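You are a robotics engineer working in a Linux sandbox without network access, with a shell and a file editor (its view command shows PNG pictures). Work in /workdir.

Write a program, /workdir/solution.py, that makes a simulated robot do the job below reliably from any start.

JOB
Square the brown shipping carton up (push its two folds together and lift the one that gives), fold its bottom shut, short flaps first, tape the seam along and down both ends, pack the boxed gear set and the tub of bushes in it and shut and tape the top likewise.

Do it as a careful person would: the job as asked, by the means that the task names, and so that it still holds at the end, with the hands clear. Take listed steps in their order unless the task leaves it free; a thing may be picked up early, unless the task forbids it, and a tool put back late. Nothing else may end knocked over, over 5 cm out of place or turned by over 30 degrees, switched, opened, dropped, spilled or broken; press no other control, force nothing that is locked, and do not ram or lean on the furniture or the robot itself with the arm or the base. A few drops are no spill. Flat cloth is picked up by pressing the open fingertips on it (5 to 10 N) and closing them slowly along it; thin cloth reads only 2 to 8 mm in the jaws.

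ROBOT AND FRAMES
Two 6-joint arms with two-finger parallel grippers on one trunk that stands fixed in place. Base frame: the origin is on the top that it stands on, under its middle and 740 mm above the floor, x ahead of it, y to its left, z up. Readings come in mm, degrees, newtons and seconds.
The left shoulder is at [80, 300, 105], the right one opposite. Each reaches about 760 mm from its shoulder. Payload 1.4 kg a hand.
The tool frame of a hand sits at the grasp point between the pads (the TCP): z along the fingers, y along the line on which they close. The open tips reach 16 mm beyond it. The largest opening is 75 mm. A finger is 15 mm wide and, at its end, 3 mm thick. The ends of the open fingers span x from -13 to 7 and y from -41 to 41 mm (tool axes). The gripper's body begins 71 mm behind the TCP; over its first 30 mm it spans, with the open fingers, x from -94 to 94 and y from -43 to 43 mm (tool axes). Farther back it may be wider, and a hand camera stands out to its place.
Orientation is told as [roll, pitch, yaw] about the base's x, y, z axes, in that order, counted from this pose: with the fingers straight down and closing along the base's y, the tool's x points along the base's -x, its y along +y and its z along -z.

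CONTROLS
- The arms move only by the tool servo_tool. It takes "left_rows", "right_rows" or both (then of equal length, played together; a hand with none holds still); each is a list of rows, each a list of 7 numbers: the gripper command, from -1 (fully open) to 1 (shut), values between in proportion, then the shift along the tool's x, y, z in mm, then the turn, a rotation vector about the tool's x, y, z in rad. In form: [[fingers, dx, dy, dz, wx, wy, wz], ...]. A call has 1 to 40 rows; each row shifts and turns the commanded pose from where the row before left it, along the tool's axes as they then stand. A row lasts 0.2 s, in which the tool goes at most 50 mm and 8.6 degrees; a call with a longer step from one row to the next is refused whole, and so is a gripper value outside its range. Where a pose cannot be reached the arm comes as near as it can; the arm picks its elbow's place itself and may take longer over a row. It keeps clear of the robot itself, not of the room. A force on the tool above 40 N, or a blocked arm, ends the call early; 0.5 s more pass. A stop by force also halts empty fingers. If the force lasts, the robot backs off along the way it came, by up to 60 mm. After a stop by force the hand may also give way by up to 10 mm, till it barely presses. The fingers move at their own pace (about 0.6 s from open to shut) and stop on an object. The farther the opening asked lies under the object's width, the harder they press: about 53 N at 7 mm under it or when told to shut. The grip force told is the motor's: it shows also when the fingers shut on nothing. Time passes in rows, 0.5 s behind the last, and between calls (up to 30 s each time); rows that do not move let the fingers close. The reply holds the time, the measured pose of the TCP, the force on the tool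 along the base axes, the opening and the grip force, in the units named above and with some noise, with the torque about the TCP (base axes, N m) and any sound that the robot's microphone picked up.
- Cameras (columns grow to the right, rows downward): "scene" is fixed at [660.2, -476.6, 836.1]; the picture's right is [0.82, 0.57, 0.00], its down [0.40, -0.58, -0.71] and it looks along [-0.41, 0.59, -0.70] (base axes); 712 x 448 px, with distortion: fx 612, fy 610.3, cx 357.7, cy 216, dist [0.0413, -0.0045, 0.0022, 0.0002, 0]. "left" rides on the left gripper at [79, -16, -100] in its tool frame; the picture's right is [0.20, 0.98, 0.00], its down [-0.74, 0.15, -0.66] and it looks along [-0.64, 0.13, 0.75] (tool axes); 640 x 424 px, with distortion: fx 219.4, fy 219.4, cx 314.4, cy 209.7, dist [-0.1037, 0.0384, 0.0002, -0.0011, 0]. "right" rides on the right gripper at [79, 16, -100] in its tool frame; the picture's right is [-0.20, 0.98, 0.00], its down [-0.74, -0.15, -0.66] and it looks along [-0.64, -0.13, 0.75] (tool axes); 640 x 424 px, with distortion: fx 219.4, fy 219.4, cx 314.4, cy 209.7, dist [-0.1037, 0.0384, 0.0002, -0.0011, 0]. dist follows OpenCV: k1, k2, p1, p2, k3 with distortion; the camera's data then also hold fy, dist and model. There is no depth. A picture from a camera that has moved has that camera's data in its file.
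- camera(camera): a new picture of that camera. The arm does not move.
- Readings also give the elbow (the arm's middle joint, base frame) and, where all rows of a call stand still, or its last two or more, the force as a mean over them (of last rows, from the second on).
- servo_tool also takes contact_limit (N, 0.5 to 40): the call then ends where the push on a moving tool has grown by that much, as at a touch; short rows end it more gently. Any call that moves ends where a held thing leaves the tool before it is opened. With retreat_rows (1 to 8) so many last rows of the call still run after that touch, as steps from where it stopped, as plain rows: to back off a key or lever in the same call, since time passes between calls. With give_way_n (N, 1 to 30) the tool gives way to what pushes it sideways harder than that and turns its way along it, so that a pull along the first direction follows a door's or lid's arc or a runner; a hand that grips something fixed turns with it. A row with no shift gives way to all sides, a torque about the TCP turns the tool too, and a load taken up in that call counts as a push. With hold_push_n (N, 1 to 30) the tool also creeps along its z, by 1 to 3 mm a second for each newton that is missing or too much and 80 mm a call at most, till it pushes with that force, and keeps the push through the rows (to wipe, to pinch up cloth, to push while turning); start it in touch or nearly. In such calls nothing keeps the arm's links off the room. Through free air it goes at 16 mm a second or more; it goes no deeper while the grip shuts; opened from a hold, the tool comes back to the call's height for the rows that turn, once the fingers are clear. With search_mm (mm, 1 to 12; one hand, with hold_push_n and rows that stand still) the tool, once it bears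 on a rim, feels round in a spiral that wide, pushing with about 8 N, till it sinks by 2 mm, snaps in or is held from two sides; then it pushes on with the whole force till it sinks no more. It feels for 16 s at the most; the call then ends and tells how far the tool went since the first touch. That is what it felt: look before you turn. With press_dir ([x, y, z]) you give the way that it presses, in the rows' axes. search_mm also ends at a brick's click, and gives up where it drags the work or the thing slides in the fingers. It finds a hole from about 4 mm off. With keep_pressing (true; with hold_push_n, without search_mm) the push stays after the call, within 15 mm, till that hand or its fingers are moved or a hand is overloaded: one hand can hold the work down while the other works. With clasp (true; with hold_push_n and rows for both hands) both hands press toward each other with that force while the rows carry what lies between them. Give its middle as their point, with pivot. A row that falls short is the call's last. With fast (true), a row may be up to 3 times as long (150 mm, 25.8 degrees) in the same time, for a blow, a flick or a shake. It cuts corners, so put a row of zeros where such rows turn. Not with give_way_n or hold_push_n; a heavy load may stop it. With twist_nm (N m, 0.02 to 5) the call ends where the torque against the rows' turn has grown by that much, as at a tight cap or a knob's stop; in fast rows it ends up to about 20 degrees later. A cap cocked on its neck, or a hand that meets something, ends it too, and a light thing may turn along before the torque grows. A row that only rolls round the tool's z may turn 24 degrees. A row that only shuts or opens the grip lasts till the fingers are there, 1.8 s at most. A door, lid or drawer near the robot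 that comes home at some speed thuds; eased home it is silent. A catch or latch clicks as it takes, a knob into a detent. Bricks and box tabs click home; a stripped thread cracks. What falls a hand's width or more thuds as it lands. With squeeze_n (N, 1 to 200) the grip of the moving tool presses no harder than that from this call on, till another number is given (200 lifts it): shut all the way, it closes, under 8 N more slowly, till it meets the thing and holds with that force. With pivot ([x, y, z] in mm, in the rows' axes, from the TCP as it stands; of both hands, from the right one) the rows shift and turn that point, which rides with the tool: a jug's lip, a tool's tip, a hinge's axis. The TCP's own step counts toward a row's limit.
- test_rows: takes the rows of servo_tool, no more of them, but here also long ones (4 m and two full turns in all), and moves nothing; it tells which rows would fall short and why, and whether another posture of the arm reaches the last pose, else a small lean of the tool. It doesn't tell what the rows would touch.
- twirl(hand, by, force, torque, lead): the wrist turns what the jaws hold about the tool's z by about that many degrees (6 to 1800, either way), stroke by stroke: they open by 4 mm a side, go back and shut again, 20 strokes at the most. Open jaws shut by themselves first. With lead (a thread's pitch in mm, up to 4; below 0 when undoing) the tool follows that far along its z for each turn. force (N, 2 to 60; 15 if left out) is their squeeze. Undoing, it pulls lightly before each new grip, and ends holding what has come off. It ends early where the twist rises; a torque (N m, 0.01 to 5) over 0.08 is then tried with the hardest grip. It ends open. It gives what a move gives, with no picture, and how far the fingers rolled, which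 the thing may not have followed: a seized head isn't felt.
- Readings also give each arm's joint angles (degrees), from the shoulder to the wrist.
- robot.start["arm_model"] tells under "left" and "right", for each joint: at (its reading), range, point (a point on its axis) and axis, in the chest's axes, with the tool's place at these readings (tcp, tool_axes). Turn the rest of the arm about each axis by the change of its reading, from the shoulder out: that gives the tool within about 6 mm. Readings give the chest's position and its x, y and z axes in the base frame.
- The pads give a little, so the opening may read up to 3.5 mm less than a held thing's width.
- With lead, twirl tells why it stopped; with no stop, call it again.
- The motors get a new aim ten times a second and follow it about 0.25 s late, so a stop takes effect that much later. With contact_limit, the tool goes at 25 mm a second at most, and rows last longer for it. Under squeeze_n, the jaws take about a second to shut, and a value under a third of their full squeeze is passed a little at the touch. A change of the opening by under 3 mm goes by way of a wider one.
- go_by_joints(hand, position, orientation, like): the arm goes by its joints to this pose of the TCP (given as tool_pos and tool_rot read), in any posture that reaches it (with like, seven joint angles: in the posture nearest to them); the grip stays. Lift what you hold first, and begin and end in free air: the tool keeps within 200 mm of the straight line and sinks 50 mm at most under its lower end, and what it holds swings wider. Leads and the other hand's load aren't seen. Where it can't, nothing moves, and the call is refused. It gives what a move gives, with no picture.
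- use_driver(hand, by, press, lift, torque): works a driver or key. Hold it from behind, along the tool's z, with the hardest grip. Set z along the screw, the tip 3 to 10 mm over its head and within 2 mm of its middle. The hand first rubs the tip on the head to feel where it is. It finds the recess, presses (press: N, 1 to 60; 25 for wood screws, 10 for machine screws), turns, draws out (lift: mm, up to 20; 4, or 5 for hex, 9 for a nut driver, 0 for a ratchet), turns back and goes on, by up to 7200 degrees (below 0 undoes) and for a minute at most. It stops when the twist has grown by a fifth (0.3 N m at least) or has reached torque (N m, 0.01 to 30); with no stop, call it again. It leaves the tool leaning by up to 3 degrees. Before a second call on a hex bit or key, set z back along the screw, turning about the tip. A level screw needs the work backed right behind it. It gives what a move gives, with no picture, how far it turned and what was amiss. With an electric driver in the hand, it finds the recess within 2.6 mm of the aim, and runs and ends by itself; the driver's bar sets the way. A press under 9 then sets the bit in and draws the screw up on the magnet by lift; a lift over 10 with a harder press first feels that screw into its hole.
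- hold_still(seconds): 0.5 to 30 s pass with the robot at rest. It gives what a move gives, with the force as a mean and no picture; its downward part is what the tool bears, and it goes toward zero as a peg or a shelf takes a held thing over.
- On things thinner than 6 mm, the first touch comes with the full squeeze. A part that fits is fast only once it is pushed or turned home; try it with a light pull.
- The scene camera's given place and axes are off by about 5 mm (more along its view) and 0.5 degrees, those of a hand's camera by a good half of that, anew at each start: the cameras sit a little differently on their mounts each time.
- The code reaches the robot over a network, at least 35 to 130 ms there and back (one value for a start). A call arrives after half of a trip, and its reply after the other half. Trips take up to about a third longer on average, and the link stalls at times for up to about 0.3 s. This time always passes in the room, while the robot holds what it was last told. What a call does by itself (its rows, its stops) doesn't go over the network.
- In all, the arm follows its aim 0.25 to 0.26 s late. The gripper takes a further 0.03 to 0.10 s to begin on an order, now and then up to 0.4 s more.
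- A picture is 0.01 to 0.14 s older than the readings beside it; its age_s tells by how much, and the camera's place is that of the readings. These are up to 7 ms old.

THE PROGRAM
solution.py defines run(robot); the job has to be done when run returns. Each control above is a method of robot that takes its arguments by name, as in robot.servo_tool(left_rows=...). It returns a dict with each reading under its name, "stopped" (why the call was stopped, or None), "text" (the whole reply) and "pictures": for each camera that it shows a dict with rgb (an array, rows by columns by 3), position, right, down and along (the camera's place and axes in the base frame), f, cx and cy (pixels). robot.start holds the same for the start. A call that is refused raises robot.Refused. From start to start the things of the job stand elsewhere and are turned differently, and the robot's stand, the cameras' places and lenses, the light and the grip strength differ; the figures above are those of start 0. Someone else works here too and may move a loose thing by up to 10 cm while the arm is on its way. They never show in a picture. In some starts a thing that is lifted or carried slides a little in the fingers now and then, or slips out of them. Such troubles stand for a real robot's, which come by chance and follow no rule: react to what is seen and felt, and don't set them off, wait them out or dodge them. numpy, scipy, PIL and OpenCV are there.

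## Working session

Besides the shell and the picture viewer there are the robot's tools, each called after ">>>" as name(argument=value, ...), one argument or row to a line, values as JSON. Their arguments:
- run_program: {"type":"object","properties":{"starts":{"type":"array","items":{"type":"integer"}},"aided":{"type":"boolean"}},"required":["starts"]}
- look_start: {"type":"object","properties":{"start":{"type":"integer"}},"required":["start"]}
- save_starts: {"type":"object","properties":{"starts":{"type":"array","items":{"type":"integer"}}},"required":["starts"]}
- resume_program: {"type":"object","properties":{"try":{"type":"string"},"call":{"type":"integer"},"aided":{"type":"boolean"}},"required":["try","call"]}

Start 0 reads:
t: 0.0
left_tool_pos: [398.2, 293.5, 115.0]
left_tool_rot: [-0.7, 0.3, 0.3]
left_ft_force: [-1.1, -0.4, 0.6]
left_wrist_torque: [-0.03, 0.0, 0.0]
left_opening: 75.0
left_grasp_force: 0.0
left_joint angles: [0.7, 25.0, 0.0, 76.3, 79.0, 89.3, 0.9]
left_elbow: [193.2, 293.7, 343.6]
right_tool_pos: [398.5, -292.7, 122.7]
right_tool_rot: [0.8, 0.7, -0.4]
right_ft_force: [-0.1, -0.1, -1.0]
right_wrist_torque: [0.0, -0.02, -0.03]
right_opening: 75.0
right_grasp_force: 0.0
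right_joint angles: [0.7, 25.6, 0.0, 73.8, 81.4, 89.2, 1.1]
right_elbow: [194.6, -296.3, 343.6]
chest position: [0.1, 0.1, 105.0]
chest axes: [[1.0, 0.0, 0.0], [0.0, 1.0, 0.0], [0.0, 0.0, 1.0]]
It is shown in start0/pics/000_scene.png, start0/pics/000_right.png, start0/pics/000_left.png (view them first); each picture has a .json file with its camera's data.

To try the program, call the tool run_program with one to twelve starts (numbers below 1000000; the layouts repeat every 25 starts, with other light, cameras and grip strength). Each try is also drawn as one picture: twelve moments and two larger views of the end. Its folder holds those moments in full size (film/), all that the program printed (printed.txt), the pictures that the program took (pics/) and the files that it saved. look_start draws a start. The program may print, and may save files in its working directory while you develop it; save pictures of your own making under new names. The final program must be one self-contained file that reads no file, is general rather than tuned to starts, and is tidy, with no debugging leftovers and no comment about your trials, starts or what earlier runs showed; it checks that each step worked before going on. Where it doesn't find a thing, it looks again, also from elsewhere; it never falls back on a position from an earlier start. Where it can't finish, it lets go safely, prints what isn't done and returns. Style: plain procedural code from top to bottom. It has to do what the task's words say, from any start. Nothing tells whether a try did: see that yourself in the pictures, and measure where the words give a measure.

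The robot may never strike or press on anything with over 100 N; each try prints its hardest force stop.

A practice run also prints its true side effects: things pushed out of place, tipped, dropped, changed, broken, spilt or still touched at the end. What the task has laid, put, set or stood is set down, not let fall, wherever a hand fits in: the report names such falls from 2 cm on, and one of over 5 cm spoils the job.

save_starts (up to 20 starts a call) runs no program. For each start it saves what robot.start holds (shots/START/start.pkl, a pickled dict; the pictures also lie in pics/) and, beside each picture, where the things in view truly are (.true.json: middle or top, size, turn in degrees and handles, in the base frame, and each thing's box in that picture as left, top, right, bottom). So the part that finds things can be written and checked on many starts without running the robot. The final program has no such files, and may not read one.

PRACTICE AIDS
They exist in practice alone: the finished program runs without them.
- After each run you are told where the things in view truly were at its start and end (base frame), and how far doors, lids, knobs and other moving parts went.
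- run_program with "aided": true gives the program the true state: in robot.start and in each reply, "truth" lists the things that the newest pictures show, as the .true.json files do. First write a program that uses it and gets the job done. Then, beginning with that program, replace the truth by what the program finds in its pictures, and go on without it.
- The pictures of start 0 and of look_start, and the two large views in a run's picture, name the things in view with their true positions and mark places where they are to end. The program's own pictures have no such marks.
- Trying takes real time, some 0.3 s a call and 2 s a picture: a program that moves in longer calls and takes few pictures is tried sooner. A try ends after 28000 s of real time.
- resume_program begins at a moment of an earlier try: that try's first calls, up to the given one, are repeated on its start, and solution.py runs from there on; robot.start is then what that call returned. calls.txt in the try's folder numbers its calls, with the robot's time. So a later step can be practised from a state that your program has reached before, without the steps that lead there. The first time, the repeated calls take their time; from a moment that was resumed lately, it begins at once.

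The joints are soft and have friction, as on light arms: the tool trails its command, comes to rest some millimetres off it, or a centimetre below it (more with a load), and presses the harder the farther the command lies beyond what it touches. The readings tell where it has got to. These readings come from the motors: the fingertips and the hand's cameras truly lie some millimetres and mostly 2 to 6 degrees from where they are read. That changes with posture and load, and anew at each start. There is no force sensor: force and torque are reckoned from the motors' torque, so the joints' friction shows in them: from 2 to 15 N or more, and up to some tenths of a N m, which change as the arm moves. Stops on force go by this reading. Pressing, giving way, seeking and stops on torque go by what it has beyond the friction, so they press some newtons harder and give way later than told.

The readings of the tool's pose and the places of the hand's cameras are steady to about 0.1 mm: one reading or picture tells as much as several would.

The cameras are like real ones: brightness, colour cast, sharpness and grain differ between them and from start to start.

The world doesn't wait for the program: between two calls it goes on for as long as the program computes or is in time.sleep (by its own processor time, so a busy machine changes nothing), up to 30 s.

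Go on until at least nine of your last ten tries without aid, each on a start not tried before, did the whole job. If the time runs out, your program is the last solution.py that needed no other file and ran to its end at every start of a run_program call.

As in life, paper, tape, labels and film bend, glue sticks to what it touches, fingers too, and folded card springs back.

```bash
cd /workdir; ls -laR . | head -50; cat start0/pics/*.json; nproc; free -g; python3 -V
```

```text
.:
total 16
drwxr-xr-x  4 agent agent 4096 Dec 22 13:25 .
drwxr-xr-x 22 root  root  4096 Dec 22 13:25 ..
drwxr-xr-x  2 agent agent 4096 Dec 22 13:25 pics
drwxr-xr-x  3 agent agent 4096 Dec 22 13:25 start0

./pics:
total 8
drwxr-xr-x 2 agent agent 4096 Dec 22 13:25 .
drwxr-xr-x 4 agent agent 4096 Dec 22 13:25 ..

./start0:
total 12
drwxr-xr-x 3 agent agent 4096 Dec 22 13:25 .
drwxr-xr-x 4 agent agent 4096 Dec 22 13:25 ..
drwxr-xr-x 2 agent agent 4096 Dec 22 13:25 pics

./start0/pics:
total 1136
drwxr-xr-x 2 agent agent   4096 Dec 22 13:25 .
drwxr-xr-x 3 agent agent   4096 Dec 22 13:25 ..
-rw-r--r-- 1 agent agent    273 Jan  1  1970 000_left.json
-rw-r--r-- 1 agent agent 310192 Jan  1  1970 000_left.png
-rw-r--r-- 1 agent agent    275 Jan  1  1970 000_right.json
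-rw-r--r-- 1 agent agent 324726 Jan  1  1970 000_right.png
-rw-r--r-- 1 agent agent    272 Jan  1  1970 000_scene.json
-rw-r--r-- 1 agent agent 503264 Jan  1  1970 000_scene.png
{"position": [320.4, 277.9, 215.9], "right": [-0.2084, 0.978, -0.0109], "down": [0.7411, 0.1652, 0.6507], "along": [0.6382, 0.1275, -0.7592], "f": 219.4, "cx": 314.4, "cy": 209.7, "fy": 219.4, "dist": [-0.1037, 0.0384, 0.0002, -0.0011, 0], "model": "radial", "age_s": 0.03}{"position": [320.3, -276.9, 223.5], "right": [0.2093, 0.9778, 0.0106], "down": [0.7457, -0.1666, 0.6452], "along": [0.6326, -0.1272, -0.764], "f": 219.4, "cx": 314.4, "cy": 209.7, "fy": 219.4, "dist": [-0.1037, 0.0384, 0.0002, -0.0011, 0], "model": "radial", "age_s": 0.037}{"position": [660.2, -476.6, 836.1], "right": [0.8232, 0.5677, 0.0], "down": [0.3969, -0.5755, -0.715], "along": [-0.4059, 0.5886, -0.6991], "f": 612.0, "cx": 357.7, "cy": 216.0, "fy": 610.3, "dist": [0.0413, -0.0045, 0.0022, 0.0002, 0], "model": "radial", "age_s": 0.082}2
               total        used        free      shared  buff/cache   available
Mem:               3           0           3           0           0           3
Swap:              0           0           0
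Python 3.13.15
```

View /workdir/start0/pics/000_scene.png

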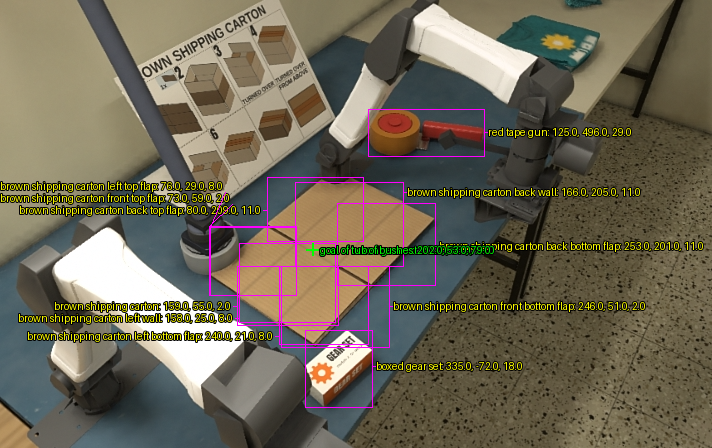

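View /workdir/start0/pics/000_right.png

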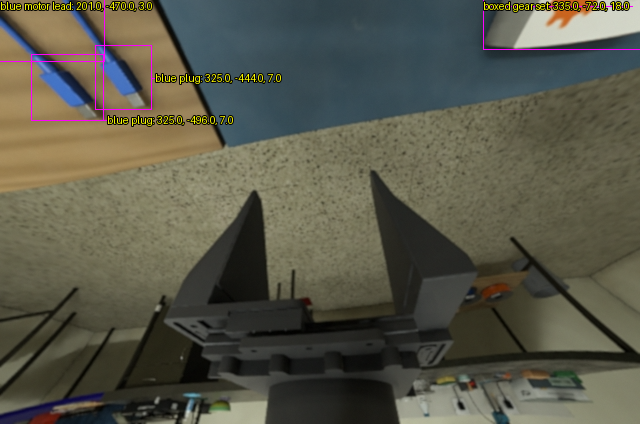

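View /workdir/start0/pics/000_left.png

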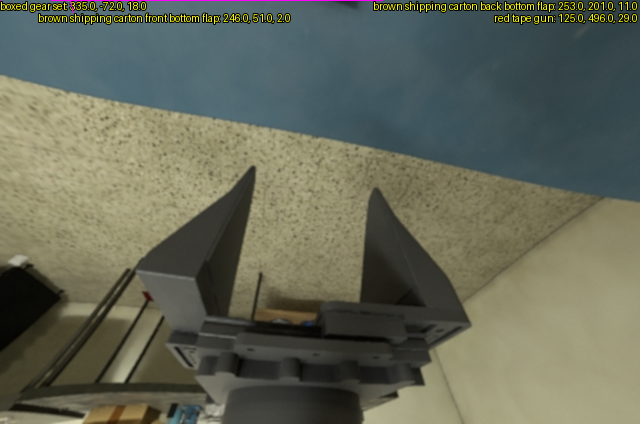

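>>> save_starts(
  starts=[0,1,2,3,4,5,6,7,8,9,10,11,12,13,14,15,16,17,18,19],
)

```text
shots/0: start.pkl, pics/000_scene.true.json, pics/000_right.true.json, pics/000_left.true.json
shots/1: start.pkl, pics/000_scene.true.json, pics/000_right.true.json, pics/000_left.true.json
shots/2: start.pkl, pics/000_scene.true.json, pics/000_right.true.json, pics/000_left.true.json
shots/3: start.pkl, pics/000_scene.true.json, pics/000_right.true.json, pics/000_left.true.json
shots/4: start.pkl, pics/000_scene.true.json, pics/000_right.true.json, pics/000_left.true.json
shots/5: start.pkl, pics/000_scene.true.json, pics/000_right.true.json, pics/000_left.true.json
shots/6: start.pkl, pics/000_scene.true.json, pics/000_right.true.json, pics/000_left.true.json
shots/7: start.pkl, pics/000_scene.true.json, pics/000_right.true.json, pics/000_left.true.json
shots/8: start.pkl, pics/000_scene.true.json, pics/000_right.true.json, pics/000_left.true.json
shots/9: start.pkl, pics/000_scene.true.json, pics/000_right.true.json, pics/000_left.true.json
shots/10: start.pkl, pics/000_scene.true.json, pics/000_right.true.json, pics/000_left.true.json
shots/11: start.pkl, pics/000_scene.true.json, pics/000_right.true.json, pics/000_left.true.json
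shots/12: start.pkl, pics/000_scene.true.json, pics/000_right.true.json, pics/000_left.true.json
shots/13: start.pkl, pics/000_scene.true.json, pics/000_right.true.json, pics/000_left.true.json
shots/14: start.pkl, pics/000_scene.true.json, pics/000_right.true.json, pics/000_left.true.json
shots/15: start.pkl, pics/000_scene.true.json, pics/000_right.true.json, pics/000_left.true.json
shots/16: start.pkl, pics/000_scene.true.json, pics/000_right.true.json, pics/000_left.true.json
shots/17: start.pkl, pics/000_scene.true.json, pics/000_right.true.json, pics/000_left.true.json
shots/18: start.pkl, pics/000_scene.true.json, pics/000_right.true.json, pics/000_left.true.json
shots/19: start.pkl, pics/000_scene.true.json, pics/000_right.true.json, pics/000_left.true.json
```

```bash
cd /workdir; ls -R shots | head -40; cat shots/0/pics/*scene*.true.json
```

```text
shots:
0
1
10
11
12
13
14
15
16
17
18
19
2
3
4
5
6
7
8
9

shots/0:
pics
start.pkl

shots/0/pics:
000_left.json
000_left.png
000_left.true.json
000_right.json
000_right.png
000_right.true.json
000_scene.json
000_scene.png
000_scene.true.json

shots/1:
pics
start.pkl
{"time_s": 0.0, "things": [{"name": "brown shipping carton", "centre": [159.0, 55.0, 2.0], "size": [210.0, 96.0, 4.0], "yaw": 87.0, "tilt": 0, "foot_top_z": [0.0, 4.0], "box": [237, 266, 338, 325]}, {"name": "boxed gear set", "centre": [335.0, -72.0, 18.0], "size": [104.0, 54.0, 36.0], "yaw": 81.0, "tilt": 0, "foot_top_z": [0.0, 36.0], "box": [305, 330, 372, 407]}, {"name": "brown shipping carton inside", "top": [202.0, 53.0, 79.0], "size": [198.0, 138.0], "yaw": 87.0}, {"name": "brown shipping carton back bottom flap", "centre": [253.0, 201.0, 11.0], "handles": [[284.0, 233.0, 11.0]], "moves": "turns", "axis": [0.05, 1.0, 0.0], "pivot": [214.0, 203.0,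 11.0], "now": 0.0, "shut_open": [90.0, 0.0], "box": [337, 203, 435, 285]}, {"name": "blue plug", "centre": [325.0, -444.0, 7.0], "size": [15.0, 13.0, 37.0], "yaw": -90.0, "tilt": 90, "foot_top_z": [0.0, 13.0]}, {"name": "blue plug", "centre": [325.0, -496.0, 7.0], "size": [15.0, 13.0, 37.0], "yaw": -90.0, "tilt": 90, "foot_top_z": [0.0, 13.0]}, {"name": "brown shipping carton back wall", "centre": [166.0, 205.0, 11.0], "moves": "turns", "axis": [1.0, -0.05, 0.0], "pivot": [171.0, 310.0, 9.0], "now": 178.0, "shut_open": [90.0, 0.0], "box": [295, 182, 403, 266]}, {"name": "blue motor lead", "centre": [201.0, -470.0, 3.0], "corners": [[299.0, -496.0, 7.0], [299.0, -444.0, 7.0], [122.0, -452.0, 2.0], [119.0, -490.0, 2.0]], "top_z": 7.0}, {"name": "brown shipping carton front bottom flap", "centre": [246.0, 51.0, 2.0], "handles": [[274.0, 16.0, 2.0]], "moves": "turns", "axis": [-0.05, -1.0, 0.0], "pivot": [208.0, 53.0, 2.0], "now": 0.0, "shut_open": [90.0, 0.0], "box": [281, 266, 389, 347]}, {"name": "brown shipping carton left bottom flap", "centre": [240.0, 21.0, 8.0], "handles": [[271.0, 44.0, 9.0]], "moves": "turns", "axis": [0.05, 1.0, 0.03], "pivot": [202.0, 23.0, 8.0], "now": 0.0, "shut_open": [90.0, 0.0], "box": [279, 266, 368, 344]}, {"name": "brown shipping carton back top flap", "centre": [80.0, 209.0, 11.0], "handles": [[50.0, 210.0, 11.0]], "moves": "turns", "axis": [-0.05, -1.0, 0.0], "pivot": [118.0, 207.0, 11.0], "now": 0.0, "shut_open": [90.0, 0.0], "box": [267, 177, 363, 241]}, {"name": "red tape gun", "centre": [125.0, 496.0, 29.0], "size": [307.0, 125.0, 58.0], "yaw": -158.0, "tilt": 0, "foot_top_z": [0.0, 58.0], "handles": [[206.0, 547.0, 29.0]], "box": [368, 109, 484, 156]}, {"name": "brown shipping carton left wall", "centre": [158.0, 25.0, 8.0], "moves":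 "turns", "axis": [1.0, -0.05, 0.0], "pivot": [162.0, 100.0, 9.0], "now": 2.0, "shut_open": [90.0, 0.0], "box": [239, 243, 335, 322]}, {"name": "brown shipping carton front top flap", "centre": [73.0, 59.0, 2.0], "handles": [[44.0, 60.0, 2.0]], "moves": "turns", "axis": [0.05, 1.0, 0.0], "pivot": [111.0, 57.0, 2.0], "now": 0.0, "shut_open": [90.0, 0.0], "box": [209, 226, 296, 295]}, {"name": "brown shipping carton left top flap", "centre": [76.0, 29.0, 8.0], "handles": [[46.0, 30.0, 8.0]], "moves": "turns", "axis": [-0.05, -1.0, -0.03], "pivot": [114.0, 27.0, 8.0], "now": 0.0, "shut_open": [90.0, 0.0], "box": [210, 227, 296, 295]}]}
```

>>> save_starts(
  starts=[20,21,22,23,24],
)

```text
shots/20: start.pkl, pics/000_scene.true.json, pics/000_right.true.json, pics/000_left.true.json
shots/21: start.pkl, pics/000_scene.true.json, pics/000_right.true.json, pics/000_left.true.json
shots/22: start.pkl, pics/000_scene.true.json, pics/000_right.true.json, pics/000_left.true.json
shots/23: start.pkl, pics/000_scene.true.json, pics/000_right.true.json, pics/000_left.true.json
shots/24: start.pkl, pics/000_scene.true.json, pics/000_right.true.json, pics/000_left.true.json
```

```bash
cd /workdir; mkdir -p v; python3 -c "
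import pickle,numpy as np
from PIL import Image
s=pickle.load(open('shots/0/start.pkl','rb'))
for k,v in s.items():
    if k=='pictures':
        for c,p in v.items(): print(c,{a:(b if a!='rgb' else b.shape) for a,b in p.items()})
    else: print(k,v)
im=Image.fromarray(s['pictures']['scene']['rgb']); im.resize((1780,1120),Image.LANCZOS).save('v/s0.png')
for j in range(0,20,6):
    W=Image.new('RGB',(712*2,448*3))
    for i in range(6):
        try:
            s=pickle.load(open(f'shots/{i+j}/start.pkl','rb'))
        except: continue
        W.paste(Image.fromarray(s['pictures']['scene']['rgb']),(712*(i%2),448*(i//2)))
    W.save(f'v/m{j}.png')
"
```

```text
stopped None
text t: 0.0
left_tool_pos: [398.2, 293.5, 115.0]
left_tool_rot: [-0.7, 0.3, 0.3]
left_ft_force: [-1.1, -0.4, 0.6]
left_wrist_torque: [-0.03, 0.0, 0.0]
left_opening: 75.0
left_grasp_force: 0.0
left_joint angles: [0.7, 25.0, 0.0, 76.3, 79.0, 89.3, 0.9]
left_elbow: [193.2, 293.7, 343.6]
right_tool_pos: [398.5, -292.7, 122.7]
right_tool_rot: [0.8, 0.7, -0.4]
right_ft_force: [-0.1, -0.1, -1.0]
right_wrist_torque: [0.0, -0.02, -0.03]
right_opening: 75.0
right_grasp_force: 0.0
right_joint angles: [0.7, 25.6, 0.0, 73.8, 81.4, 89.2, 1.1]
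right_elbow: [194.6, -296.3, 343.6]
chest position: [0.1, 0.1, 105.0]
chest axes: [[1.0, 0.0, 0.0], [0.0, 1.0, 0.0], [0.0, 0.0, 1.0]]
t 0.0
left_tool_pos [398.2, 293.5, 115.0]
left_tool_rot [-0.7, 0.3, 0.3]
left_ft_force [-1.1, -0.4, 0.6]
left_wrist_torque [-0.03, 0.0, 0.0]
left_opening 75.0
left_grasp_force 0.0
left_joint angles [0.7, 25.0, 0.0, 76.3, 79.0, 89.3, 0.9]
left_elbow [193.2, 293.7, 343.6]
right_tool_pos [398.5, -292.7, 122.7]
right_tool_rot [0.8, 0.7, -0.4]
right_ft_force [-0.1, -0.1, -1.0]
right_wrist_torque [0.0, -0.02, -0.03]
right_opening 75.0
right_grasp_force 0.0
right_joint angles [0.7, 25.6, 0.0, 73.8, 81.4, 89.2, 1.1]
right_elbow [194.6, -296.3, 343.6]
chest position [0.1, 0.1, 105.0]
chest axes [[1.0, 0.0, 0.0], [0.0, 1.0, 0.0], [0.0, 0.0, 1.0]]
scene {'position': array([ 660.2, -476.6,  836.1]), 'right': array([0.8232, 0.5677, 0.    ]), 'down': array([ 0.3969, -0.5755, -0.715 ]), 'along': array([-0.4059,  0.5886, -0.6991]), 'f': 612.0, 'cx': 357.7, 'cy': 216.0, 'fy': 610.3, 'dist': array([ 0.0413, -0.0045,  0.0022,  0.0002,  0.    ]), 'model': 'radial', 'age_s': 0.082, 'rgb': (448, 712, 3)}
right {'position': array([ 320.3, -276.9,  223.5]), 'right': array([0.2093, 0.9778, 0.0106]), 'down': array([ 0.7457, -0.1666,  0.6452]), 'along': array([ 0.6326, -0.1272, -0.764 ]), 'f': 219.4, 'cx': 314.4, 'cy': 209.7, 'fy': 219.4, 'dist': array([-0.1037,  0.0384,  0.0002, -0.0011,  0.    ]), 'model': 'radial', 'age_s': 0.037, 'rgb': (424, 640, 3)}
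left {'position': array([320.4, 277.9, 215.9]), 'right': array([-0.2084,  0.978 , -0.0109]), 'down': array([0.7411, 0.1652, 0.6507]), 'along': array([ 0.6382,  0.1275, -0.7592]), 'f': 219.4, 'cx': 314.4, 'cy': 209.7, 'fy': 219.4, 'dist': array([-0.1037,  0.0384,  0.0002, -0.0011,  0.    ]), 'model': 'radial', 'age_s': 0.03, 'rgb': (424, 640, 3)}
arm_model {'left': {'at': [0.67, 25.03, 0.0, 76.29, 79.0, 89.34, 0.95], 'range': [[-148.0, 173.0], [-88.0, 118.0], [0.0, 0.0], [2.0, 175.0], [-88.0, 88.0], [2.0, 178.0], [-118.0, 118.0]], 'point': [[60.0, 300.0, -40.9], [80.0, 299.7, 0.0], [80.0, 299.7, 0.0], [191.7, 298.4, 239.2], [443.7, 295.5, 249.9], [482.8, 295.1, 175.7], [443.1, 295.1, 140.6]], 'axis': [[0.0, 0.0, -1.0], [0.0116, 0.9999, 0.0], [0.0, 0.0, 0.0], [0.0116, 0.9999, 0.0], [0.0116, 0.9999, 0.0], [0.9999, -0.0116, -0.0057], [0.0058, 0.0114, 0.9999]], 'slides': [False, False, False, False, False, False, False], 'tcp': [398.3, 293.4, 9.9], 'tool_axes': [[-1.0, -0.0049, 0.0059], [-0.005, 0.9999, -0.0114], [-0.0058, -0.0114, -0.9999]]}, 'right': {'at': [0.67, 25.6, 0.0, 73.76, 81.37, 89.16, 1.06], 'range': [[-148.0, 173.0], [-88.0, 118.0], [0.0, 0.0], [2.0, 175.0], [-88.0, 88.0], [2.0, 178.0], [-118.0, 118.0]], 'point': [[60.0, -300.0, -40.9], [80.0, -299.7, 0.0], [80.0, -299.7, 0.0], [194.1, -298.4, 238.1], [445.5, -295.5, 257.5], [484.1, -295.0, 183.0], [444.2, -295.0, 148.2]], 'axis': [[0.0, 0.0, 1.0], [-0.0117, 0.9999, 0.0], [0.0, 0.0, 0.0], [-0.0117, 0.9999, 0.0], [-0.0117, 0.9999, 0.0], [-0.9999, -0.0117, 0.0126], [-0.0128, 0.0145, -0.9998]], 'slides': [False, False, False, False, False, False, False], 'tcp': [398.5, -292.8, 17.8], 'tool_axes': [[-0.9999, 0.0069, 0.0129], [0.007, 0.9999, 0.0144], [-0.0128, 0.0145, -0.9998]]}}
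```

View /workdir/v/s0.png

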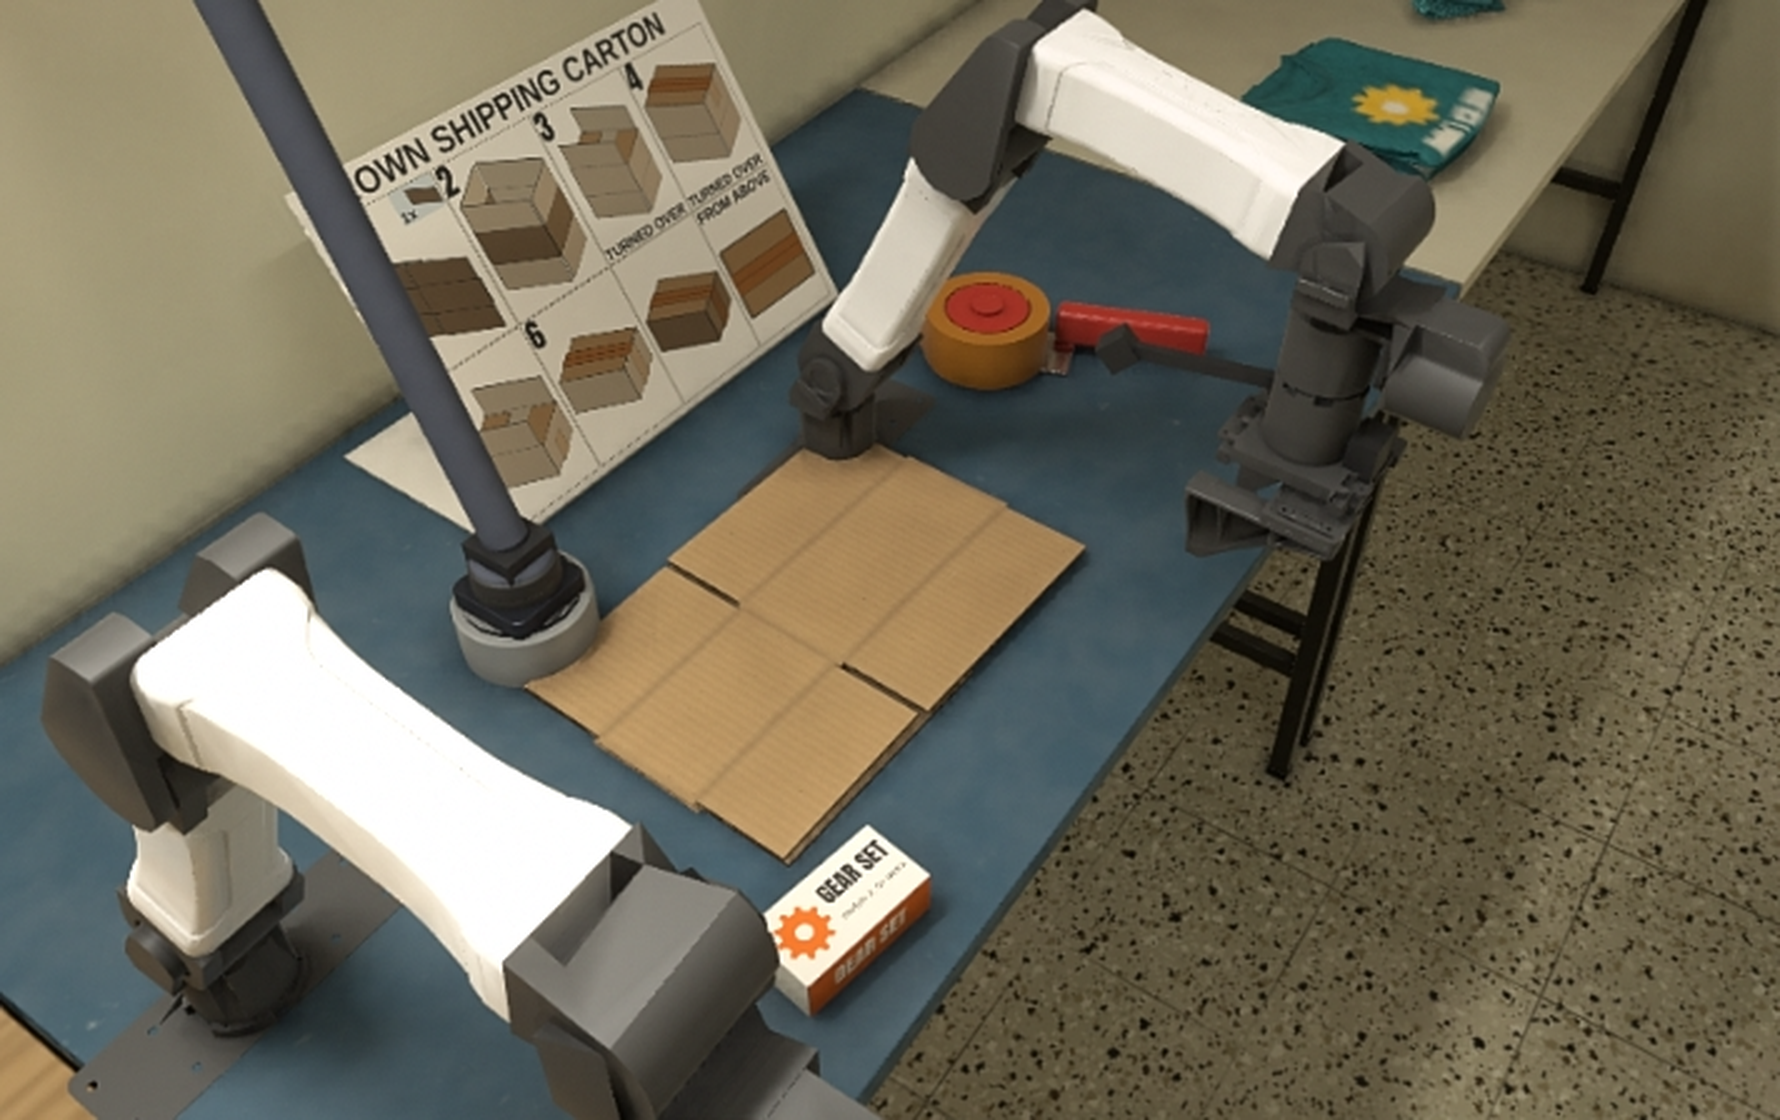

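View /workdir/v/m0.png

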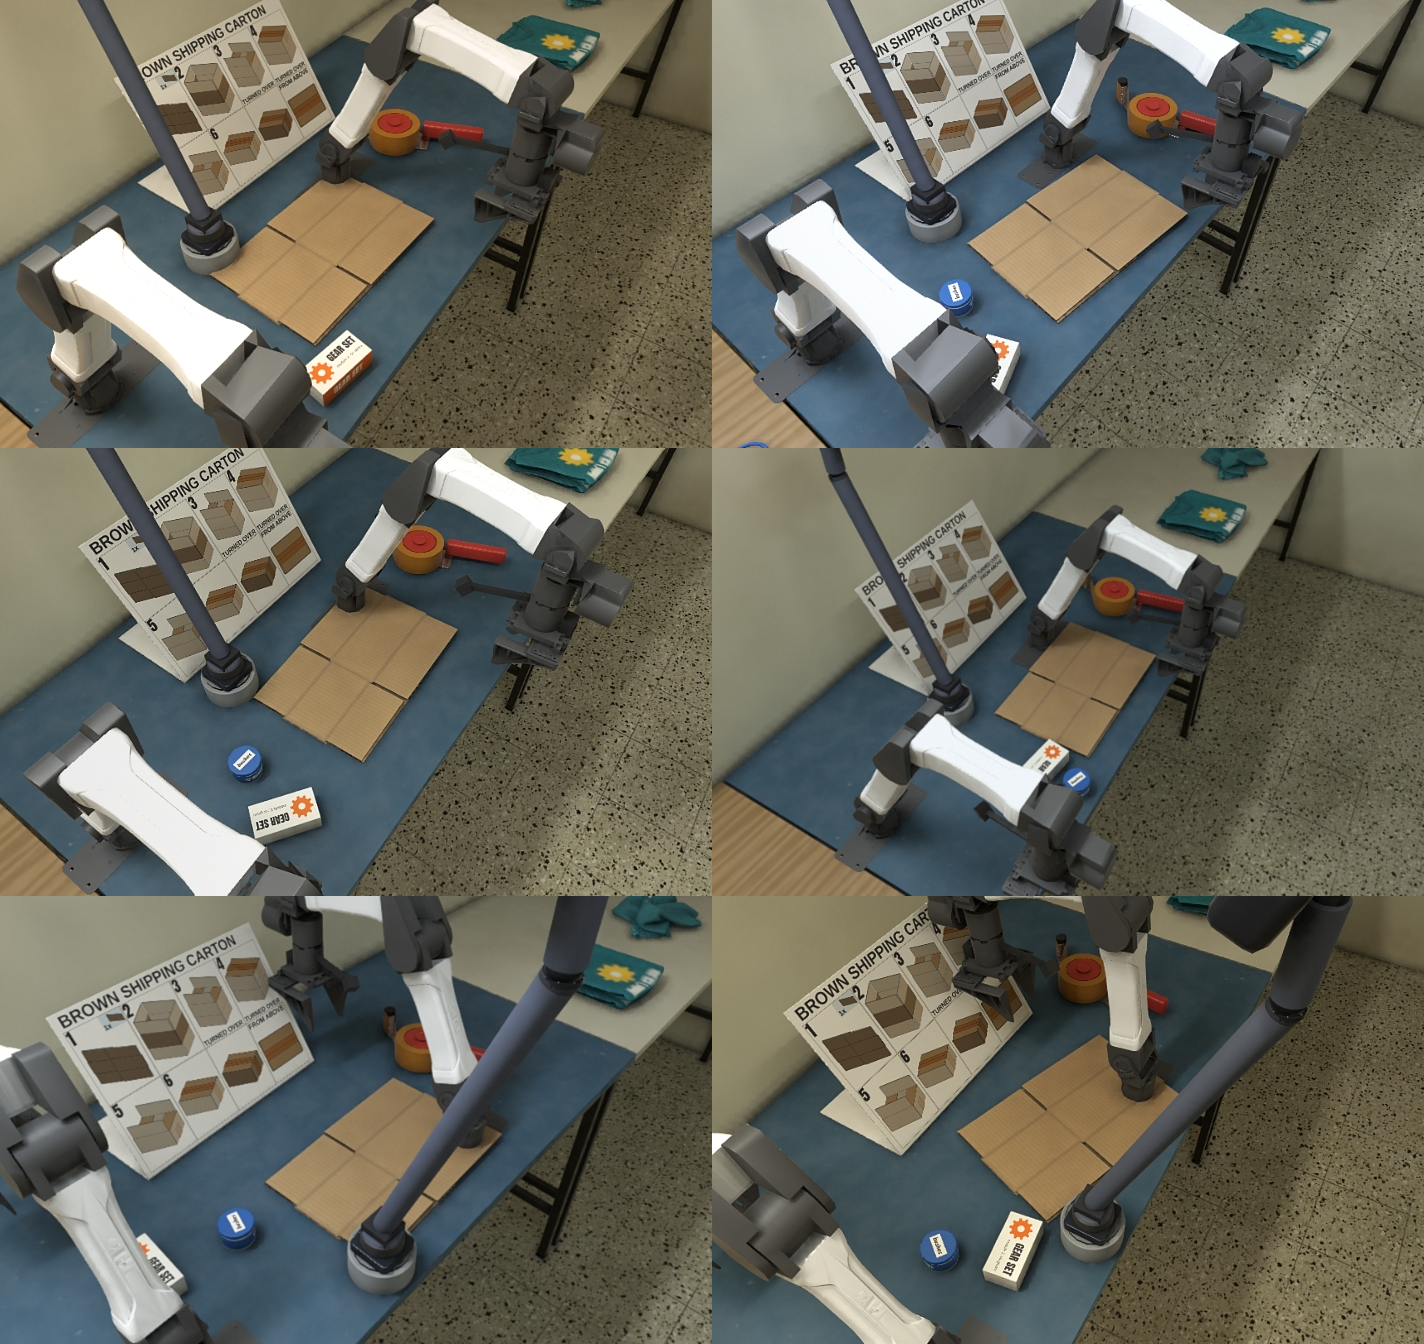

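```bash
cd /workdir; python3 -c "
import pickle,numpy as np,json
from PIL import Image
W=Image.new('RGB',(475*4,299*5))
for i in range(5,25):
    s=pickle.load(open(f'shots/{i}/start.pkl','rb'))
    W.paste(Image.fromarray(s['pictures']['scene']['rgb']).resize((475,299),Image.LANCZOS),(475*((i-5)%4),299*((i-5)//4)))
W.save('v/mall.png')
for i in range(25):
    T={}
    for c in ['scene','left','right']:
        for t in json.load(open(f'shots/{i}/pics/000_{c}.true.json'))['things']: T[t['name']]=t
    s=pickle.load(open(f'shots/{i}/start.pkl','rb'))
    p=s['pictures']['scene']
    def g(n):
        t=T.get(n)
        if not t: return '-'
        return str([int(x) for x in t['centre']]).replace(' ','')+str([int(x) for x in t['size']]).replace(' ','')+str(int(t.get('yaw',0)))
    print(i,'C',g('brown shipping carton'),'G',g('boxed gear set'),'T',g('tub of bushes'),'gun',g('red tape gun'),'cam',p['position'].round().astype(int),int(p['f']))
    print('     ',[n for n in T if not n.startswith('brown') and n not in ('boxed gear set','tub of bushes','red tape gun')], np.round(s['left_tool_pos']),np.round(s['right_tool_pos']))
"
```

```text
0 C [159,55,2][210,96,4]87 G [335,-72,18][104,54,36]81 T - gun [125,496,29][307,125,58]-158 cam [ 660 -477  836] 612
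      ['blue plug', 'blue motor lead'] [398. 294. 115.] [ 398. -293.  123.]
1 C [219,89,2][210,96,4]84 G [315,-166,18][104,54,36]-68 T [173,-105,19][55,55,38]152 gun [186,541,29][307,125,58]-170 cam [ 685 -435  839] 583
      ['blue plug', 'blue motor lead'] [395. 293. 118.] [ 398. -294.  121.]
2 C [170,108,2][210,96,4]93 G [257,-143,18][104,54,36]-126 T [145,-113,19][55,55,38]88 gun [129,528,29][307,125,58]-159 cam [ 559 -352  871] 554
      ['blue plug', 'blue motor lead'] [399. 293. 127.] [ 399. -294.  126.]
3 C [215,140,2][210,96,4]90 G [272,-36,18][104,54,36]-97 T [354,-42,19][55,55,38]71 gun [186,541,29][307,125,58]-170 cam [ 681 -661 1094] 612
      ['blue plug', 'blue motor lead'] [398. 294. 113.] [ 397. -294.  122.]
4 C [129,-94,2][210,96,4]-88 G [231,242,18][104,54,36]177 T [196,110,19][55,55,38]-18 gun [238,-459,29][307,125,58]13 cam [-325  411  777] 612
      ['carton leaflet', 'blue motor lead'] [398. 293. 113.] [ 399. -293.  121.]
5 C [153,-117,2][210,96,4]-109 G [87,91,18][104,54,36]99 T [185,147,19][55,55,38]144 gun [254,-521,29][307,125,58]-8 cam [-184  412  881] 612
      ['carton leaflet', 'blue motor lead'] [398. 293. 114.] [ 306. -294.  127.]
6 C - G [175,201,18][104,54,36]-137 T [144,93,19][55,55,38]86 gun [224,-470,29][307,125,58]11 cam [-1208 -1113  1449] 612
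      ['carton leaflet', 'blue motor lead', 'blue plug'] [398. 294. 117.] [ 306. -294.  125.]
7 C [215,140,2][210,96,4]90 G [338,-114,18][104,54,36]129 T [132,-4,19][55,55,38]-172 gun [186,541,29][307,125,58]-170 cam [ 678 -428  839] 564
      ['blue plug', 'blue motor lead'] [398. 294. 121.] [ 398. -294.  121.]
8 C [215,90,2][210,96,4]90 G [278,-111,18][104,54,36]-143 T [169,-119,19][55,55,38]123 gun [186,491,29][307,125,58]-170 cam [ 675 -620 1126] 612
      ['blue plug', 'blue motor lead'] [398. 294. 113.] [ 398. -294.  122.]
9 C [215,140,2][210,96,4]90 G [346,-104,18][104,54,36]88 T [132,-51,19][55,55,38]80 gun [186,541,29][307,125,58]-170 cam [ 554 -471  877] 612
      ['blue plug', 'blue motor lead'] [397. 294. 113.] [ 399. -294.  122.]
10 C [207,112,2][210,96,4]89 G [175,-82,18][104,54,36]-66 T [173,-189,19][55,55,38]161 gun [186,541,29][307,125,58]-170 cam [ 622 -497  776] 612
      ['blue plug', 'blue motor lead'] [398. 293. 112.] [ 399. -294.  121.]
11 C [215,140,2][210,96,4]90 G [336,-91,18][104,54,36]-10 T [318,-173,19][55,55,38]11 gun [186,541,29][307,125,58]-170 cam [ 724 -414  816] 588
      ['blue plug', 'blue motor lead'] [398. 293. 121.] [ 399. -294.  121.]
12 C [124,-107,2][210,96,4]-90 G [111,97,18][104,54,36]78 T [216,163,19][55,55,38]-137 gun [152,-465,29][307,125,58]-4 cam [-80 538 815] 612
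      ['carton leaflet', 'blue motor lead'] [399. 294. 115.] [ 397. -294.  128.]
13 C [215,140,2][210,96,4]90 G [325,-148,18][104,54,36]94 T [247,-28,19][55,55,38]-104 gun [186,541,29][307,125,58]-170 cam [ 616 -432  863] 577
      ['blue plug', 'blue motor lead'] [397. 293. 113.] [ 398. -294.  121.]
14 C [165,90,2][210,96,4]90 G [292,-169,18][104,54,36]140 T [83,-92,19][55,55,38]27 gun [136,491,29][307,125,58]-170 cam [ 636 -461  808] 609
      ['blue plug', 'blue motor lead'] [398. 294. 113.] [ 398. -293.  121.]
15 C [167,-126,2][210,96,4]-73 G [43,131,18][104,54,36]135 T [209,141,19][55,55,38]-153 gun [133,-522,29][307,125,58]17 cam [-527  702  968] 612
      ['carton leaflet', 'blue motor lead', 'blue plug'] [398. 293. 117.] [ 306. -294.  125.]
16 C [280,91,2][210,96,4]90 G [251,-62,18][104,54,36]176 T [171,-179,19][55,55,38]-10 gun [91,490,29][307,125,58]179 cam [ 554 -588  789] 612
      ['blue plug', 'blue motor lead'] [397. 293. 113.] [ 398. -294.  122.]
17 C - G [181,-52,18][104,54,36]-67 T - gun - cam [446 705 694] 524
      ['blue plug', 'blue motor lead'] [398. 293. 114.] [ 398. -293.  122.]
18 C [215,140,2][210,96,4]90 G [250,-59,18][104,54,36]42 T [171,-158,19][55,55,38]99 gun [186,541,29][307,125,58]-170 cam [ 664 -696 1062] 612
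      ['blue plug', 'blue motor lead'] [395. 294. 113.] [ 399. -294.  121.]
19 C [215,140,2][210,96,4]90 G [309,-122,18][104,54,36]121 T [152,-12,19][55,55,38]123 gun [186,541,29][307,125,58]-170 cam [ 606 -369  896] 560
      ['blue plug', 'blue motor lead'] [398. 293. 114.] [ 398. -293.  122.]
20 C [215,140,2][210,96,4]90 G [319,-148,18][104,54,36]51 T [178,-6,19][55,55,38]71 gun [186,541,29][307,125,58]-170 cam [ 632 -410  865] 566
      ['blue plug', 'blue motor lead'] [398. 293. 111.] [ 400. -295.  122.]
21 C - G [170,-103,18][104,54,36]-115 T [239,-238,19][55,55,38]83 gun [159,515,29][307,125,58]-179 cam [ 819 -719  958] 612
      ['blue plug', 'blue motor lead'] [399. 294. 124.] [ 397. -294.  126.]
22 C [149,-34,2][210,96,4]-113 G [222,213,18][104,54,36]153 T [8,124,19][55,55,38]116 gun [290,-381,29][307,125,58]-2 cam [-222 -505  757] 548
      ['carton leaflet', 'blue motor lead'] [306. 294. 120.] [ 398. -292.  122.]
23 C [112,-65,2][210,96,4]-93 G [181,119,18][104,54,36]98 T [56,149,19][55,55,38]144 gun [166,-533,29][307,125,58]21 cam [-435  354  794] 612
      ['carton leaflet', 'blue motor lead'] [397. 293. 117.] [ 306. -294.  125.]
24 C [140,-125,2][210,96,4]-104 G [116,143,18][104,54,36]-33 T [226,135,19][55,55,38]21 gun [180,-513,29][307,125,58]28 cam [-149  790 1031] 612
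      ['carton leaflet', 'blue motor lead'] [398. 292. 128.] [ 307. -294.  139.]
```

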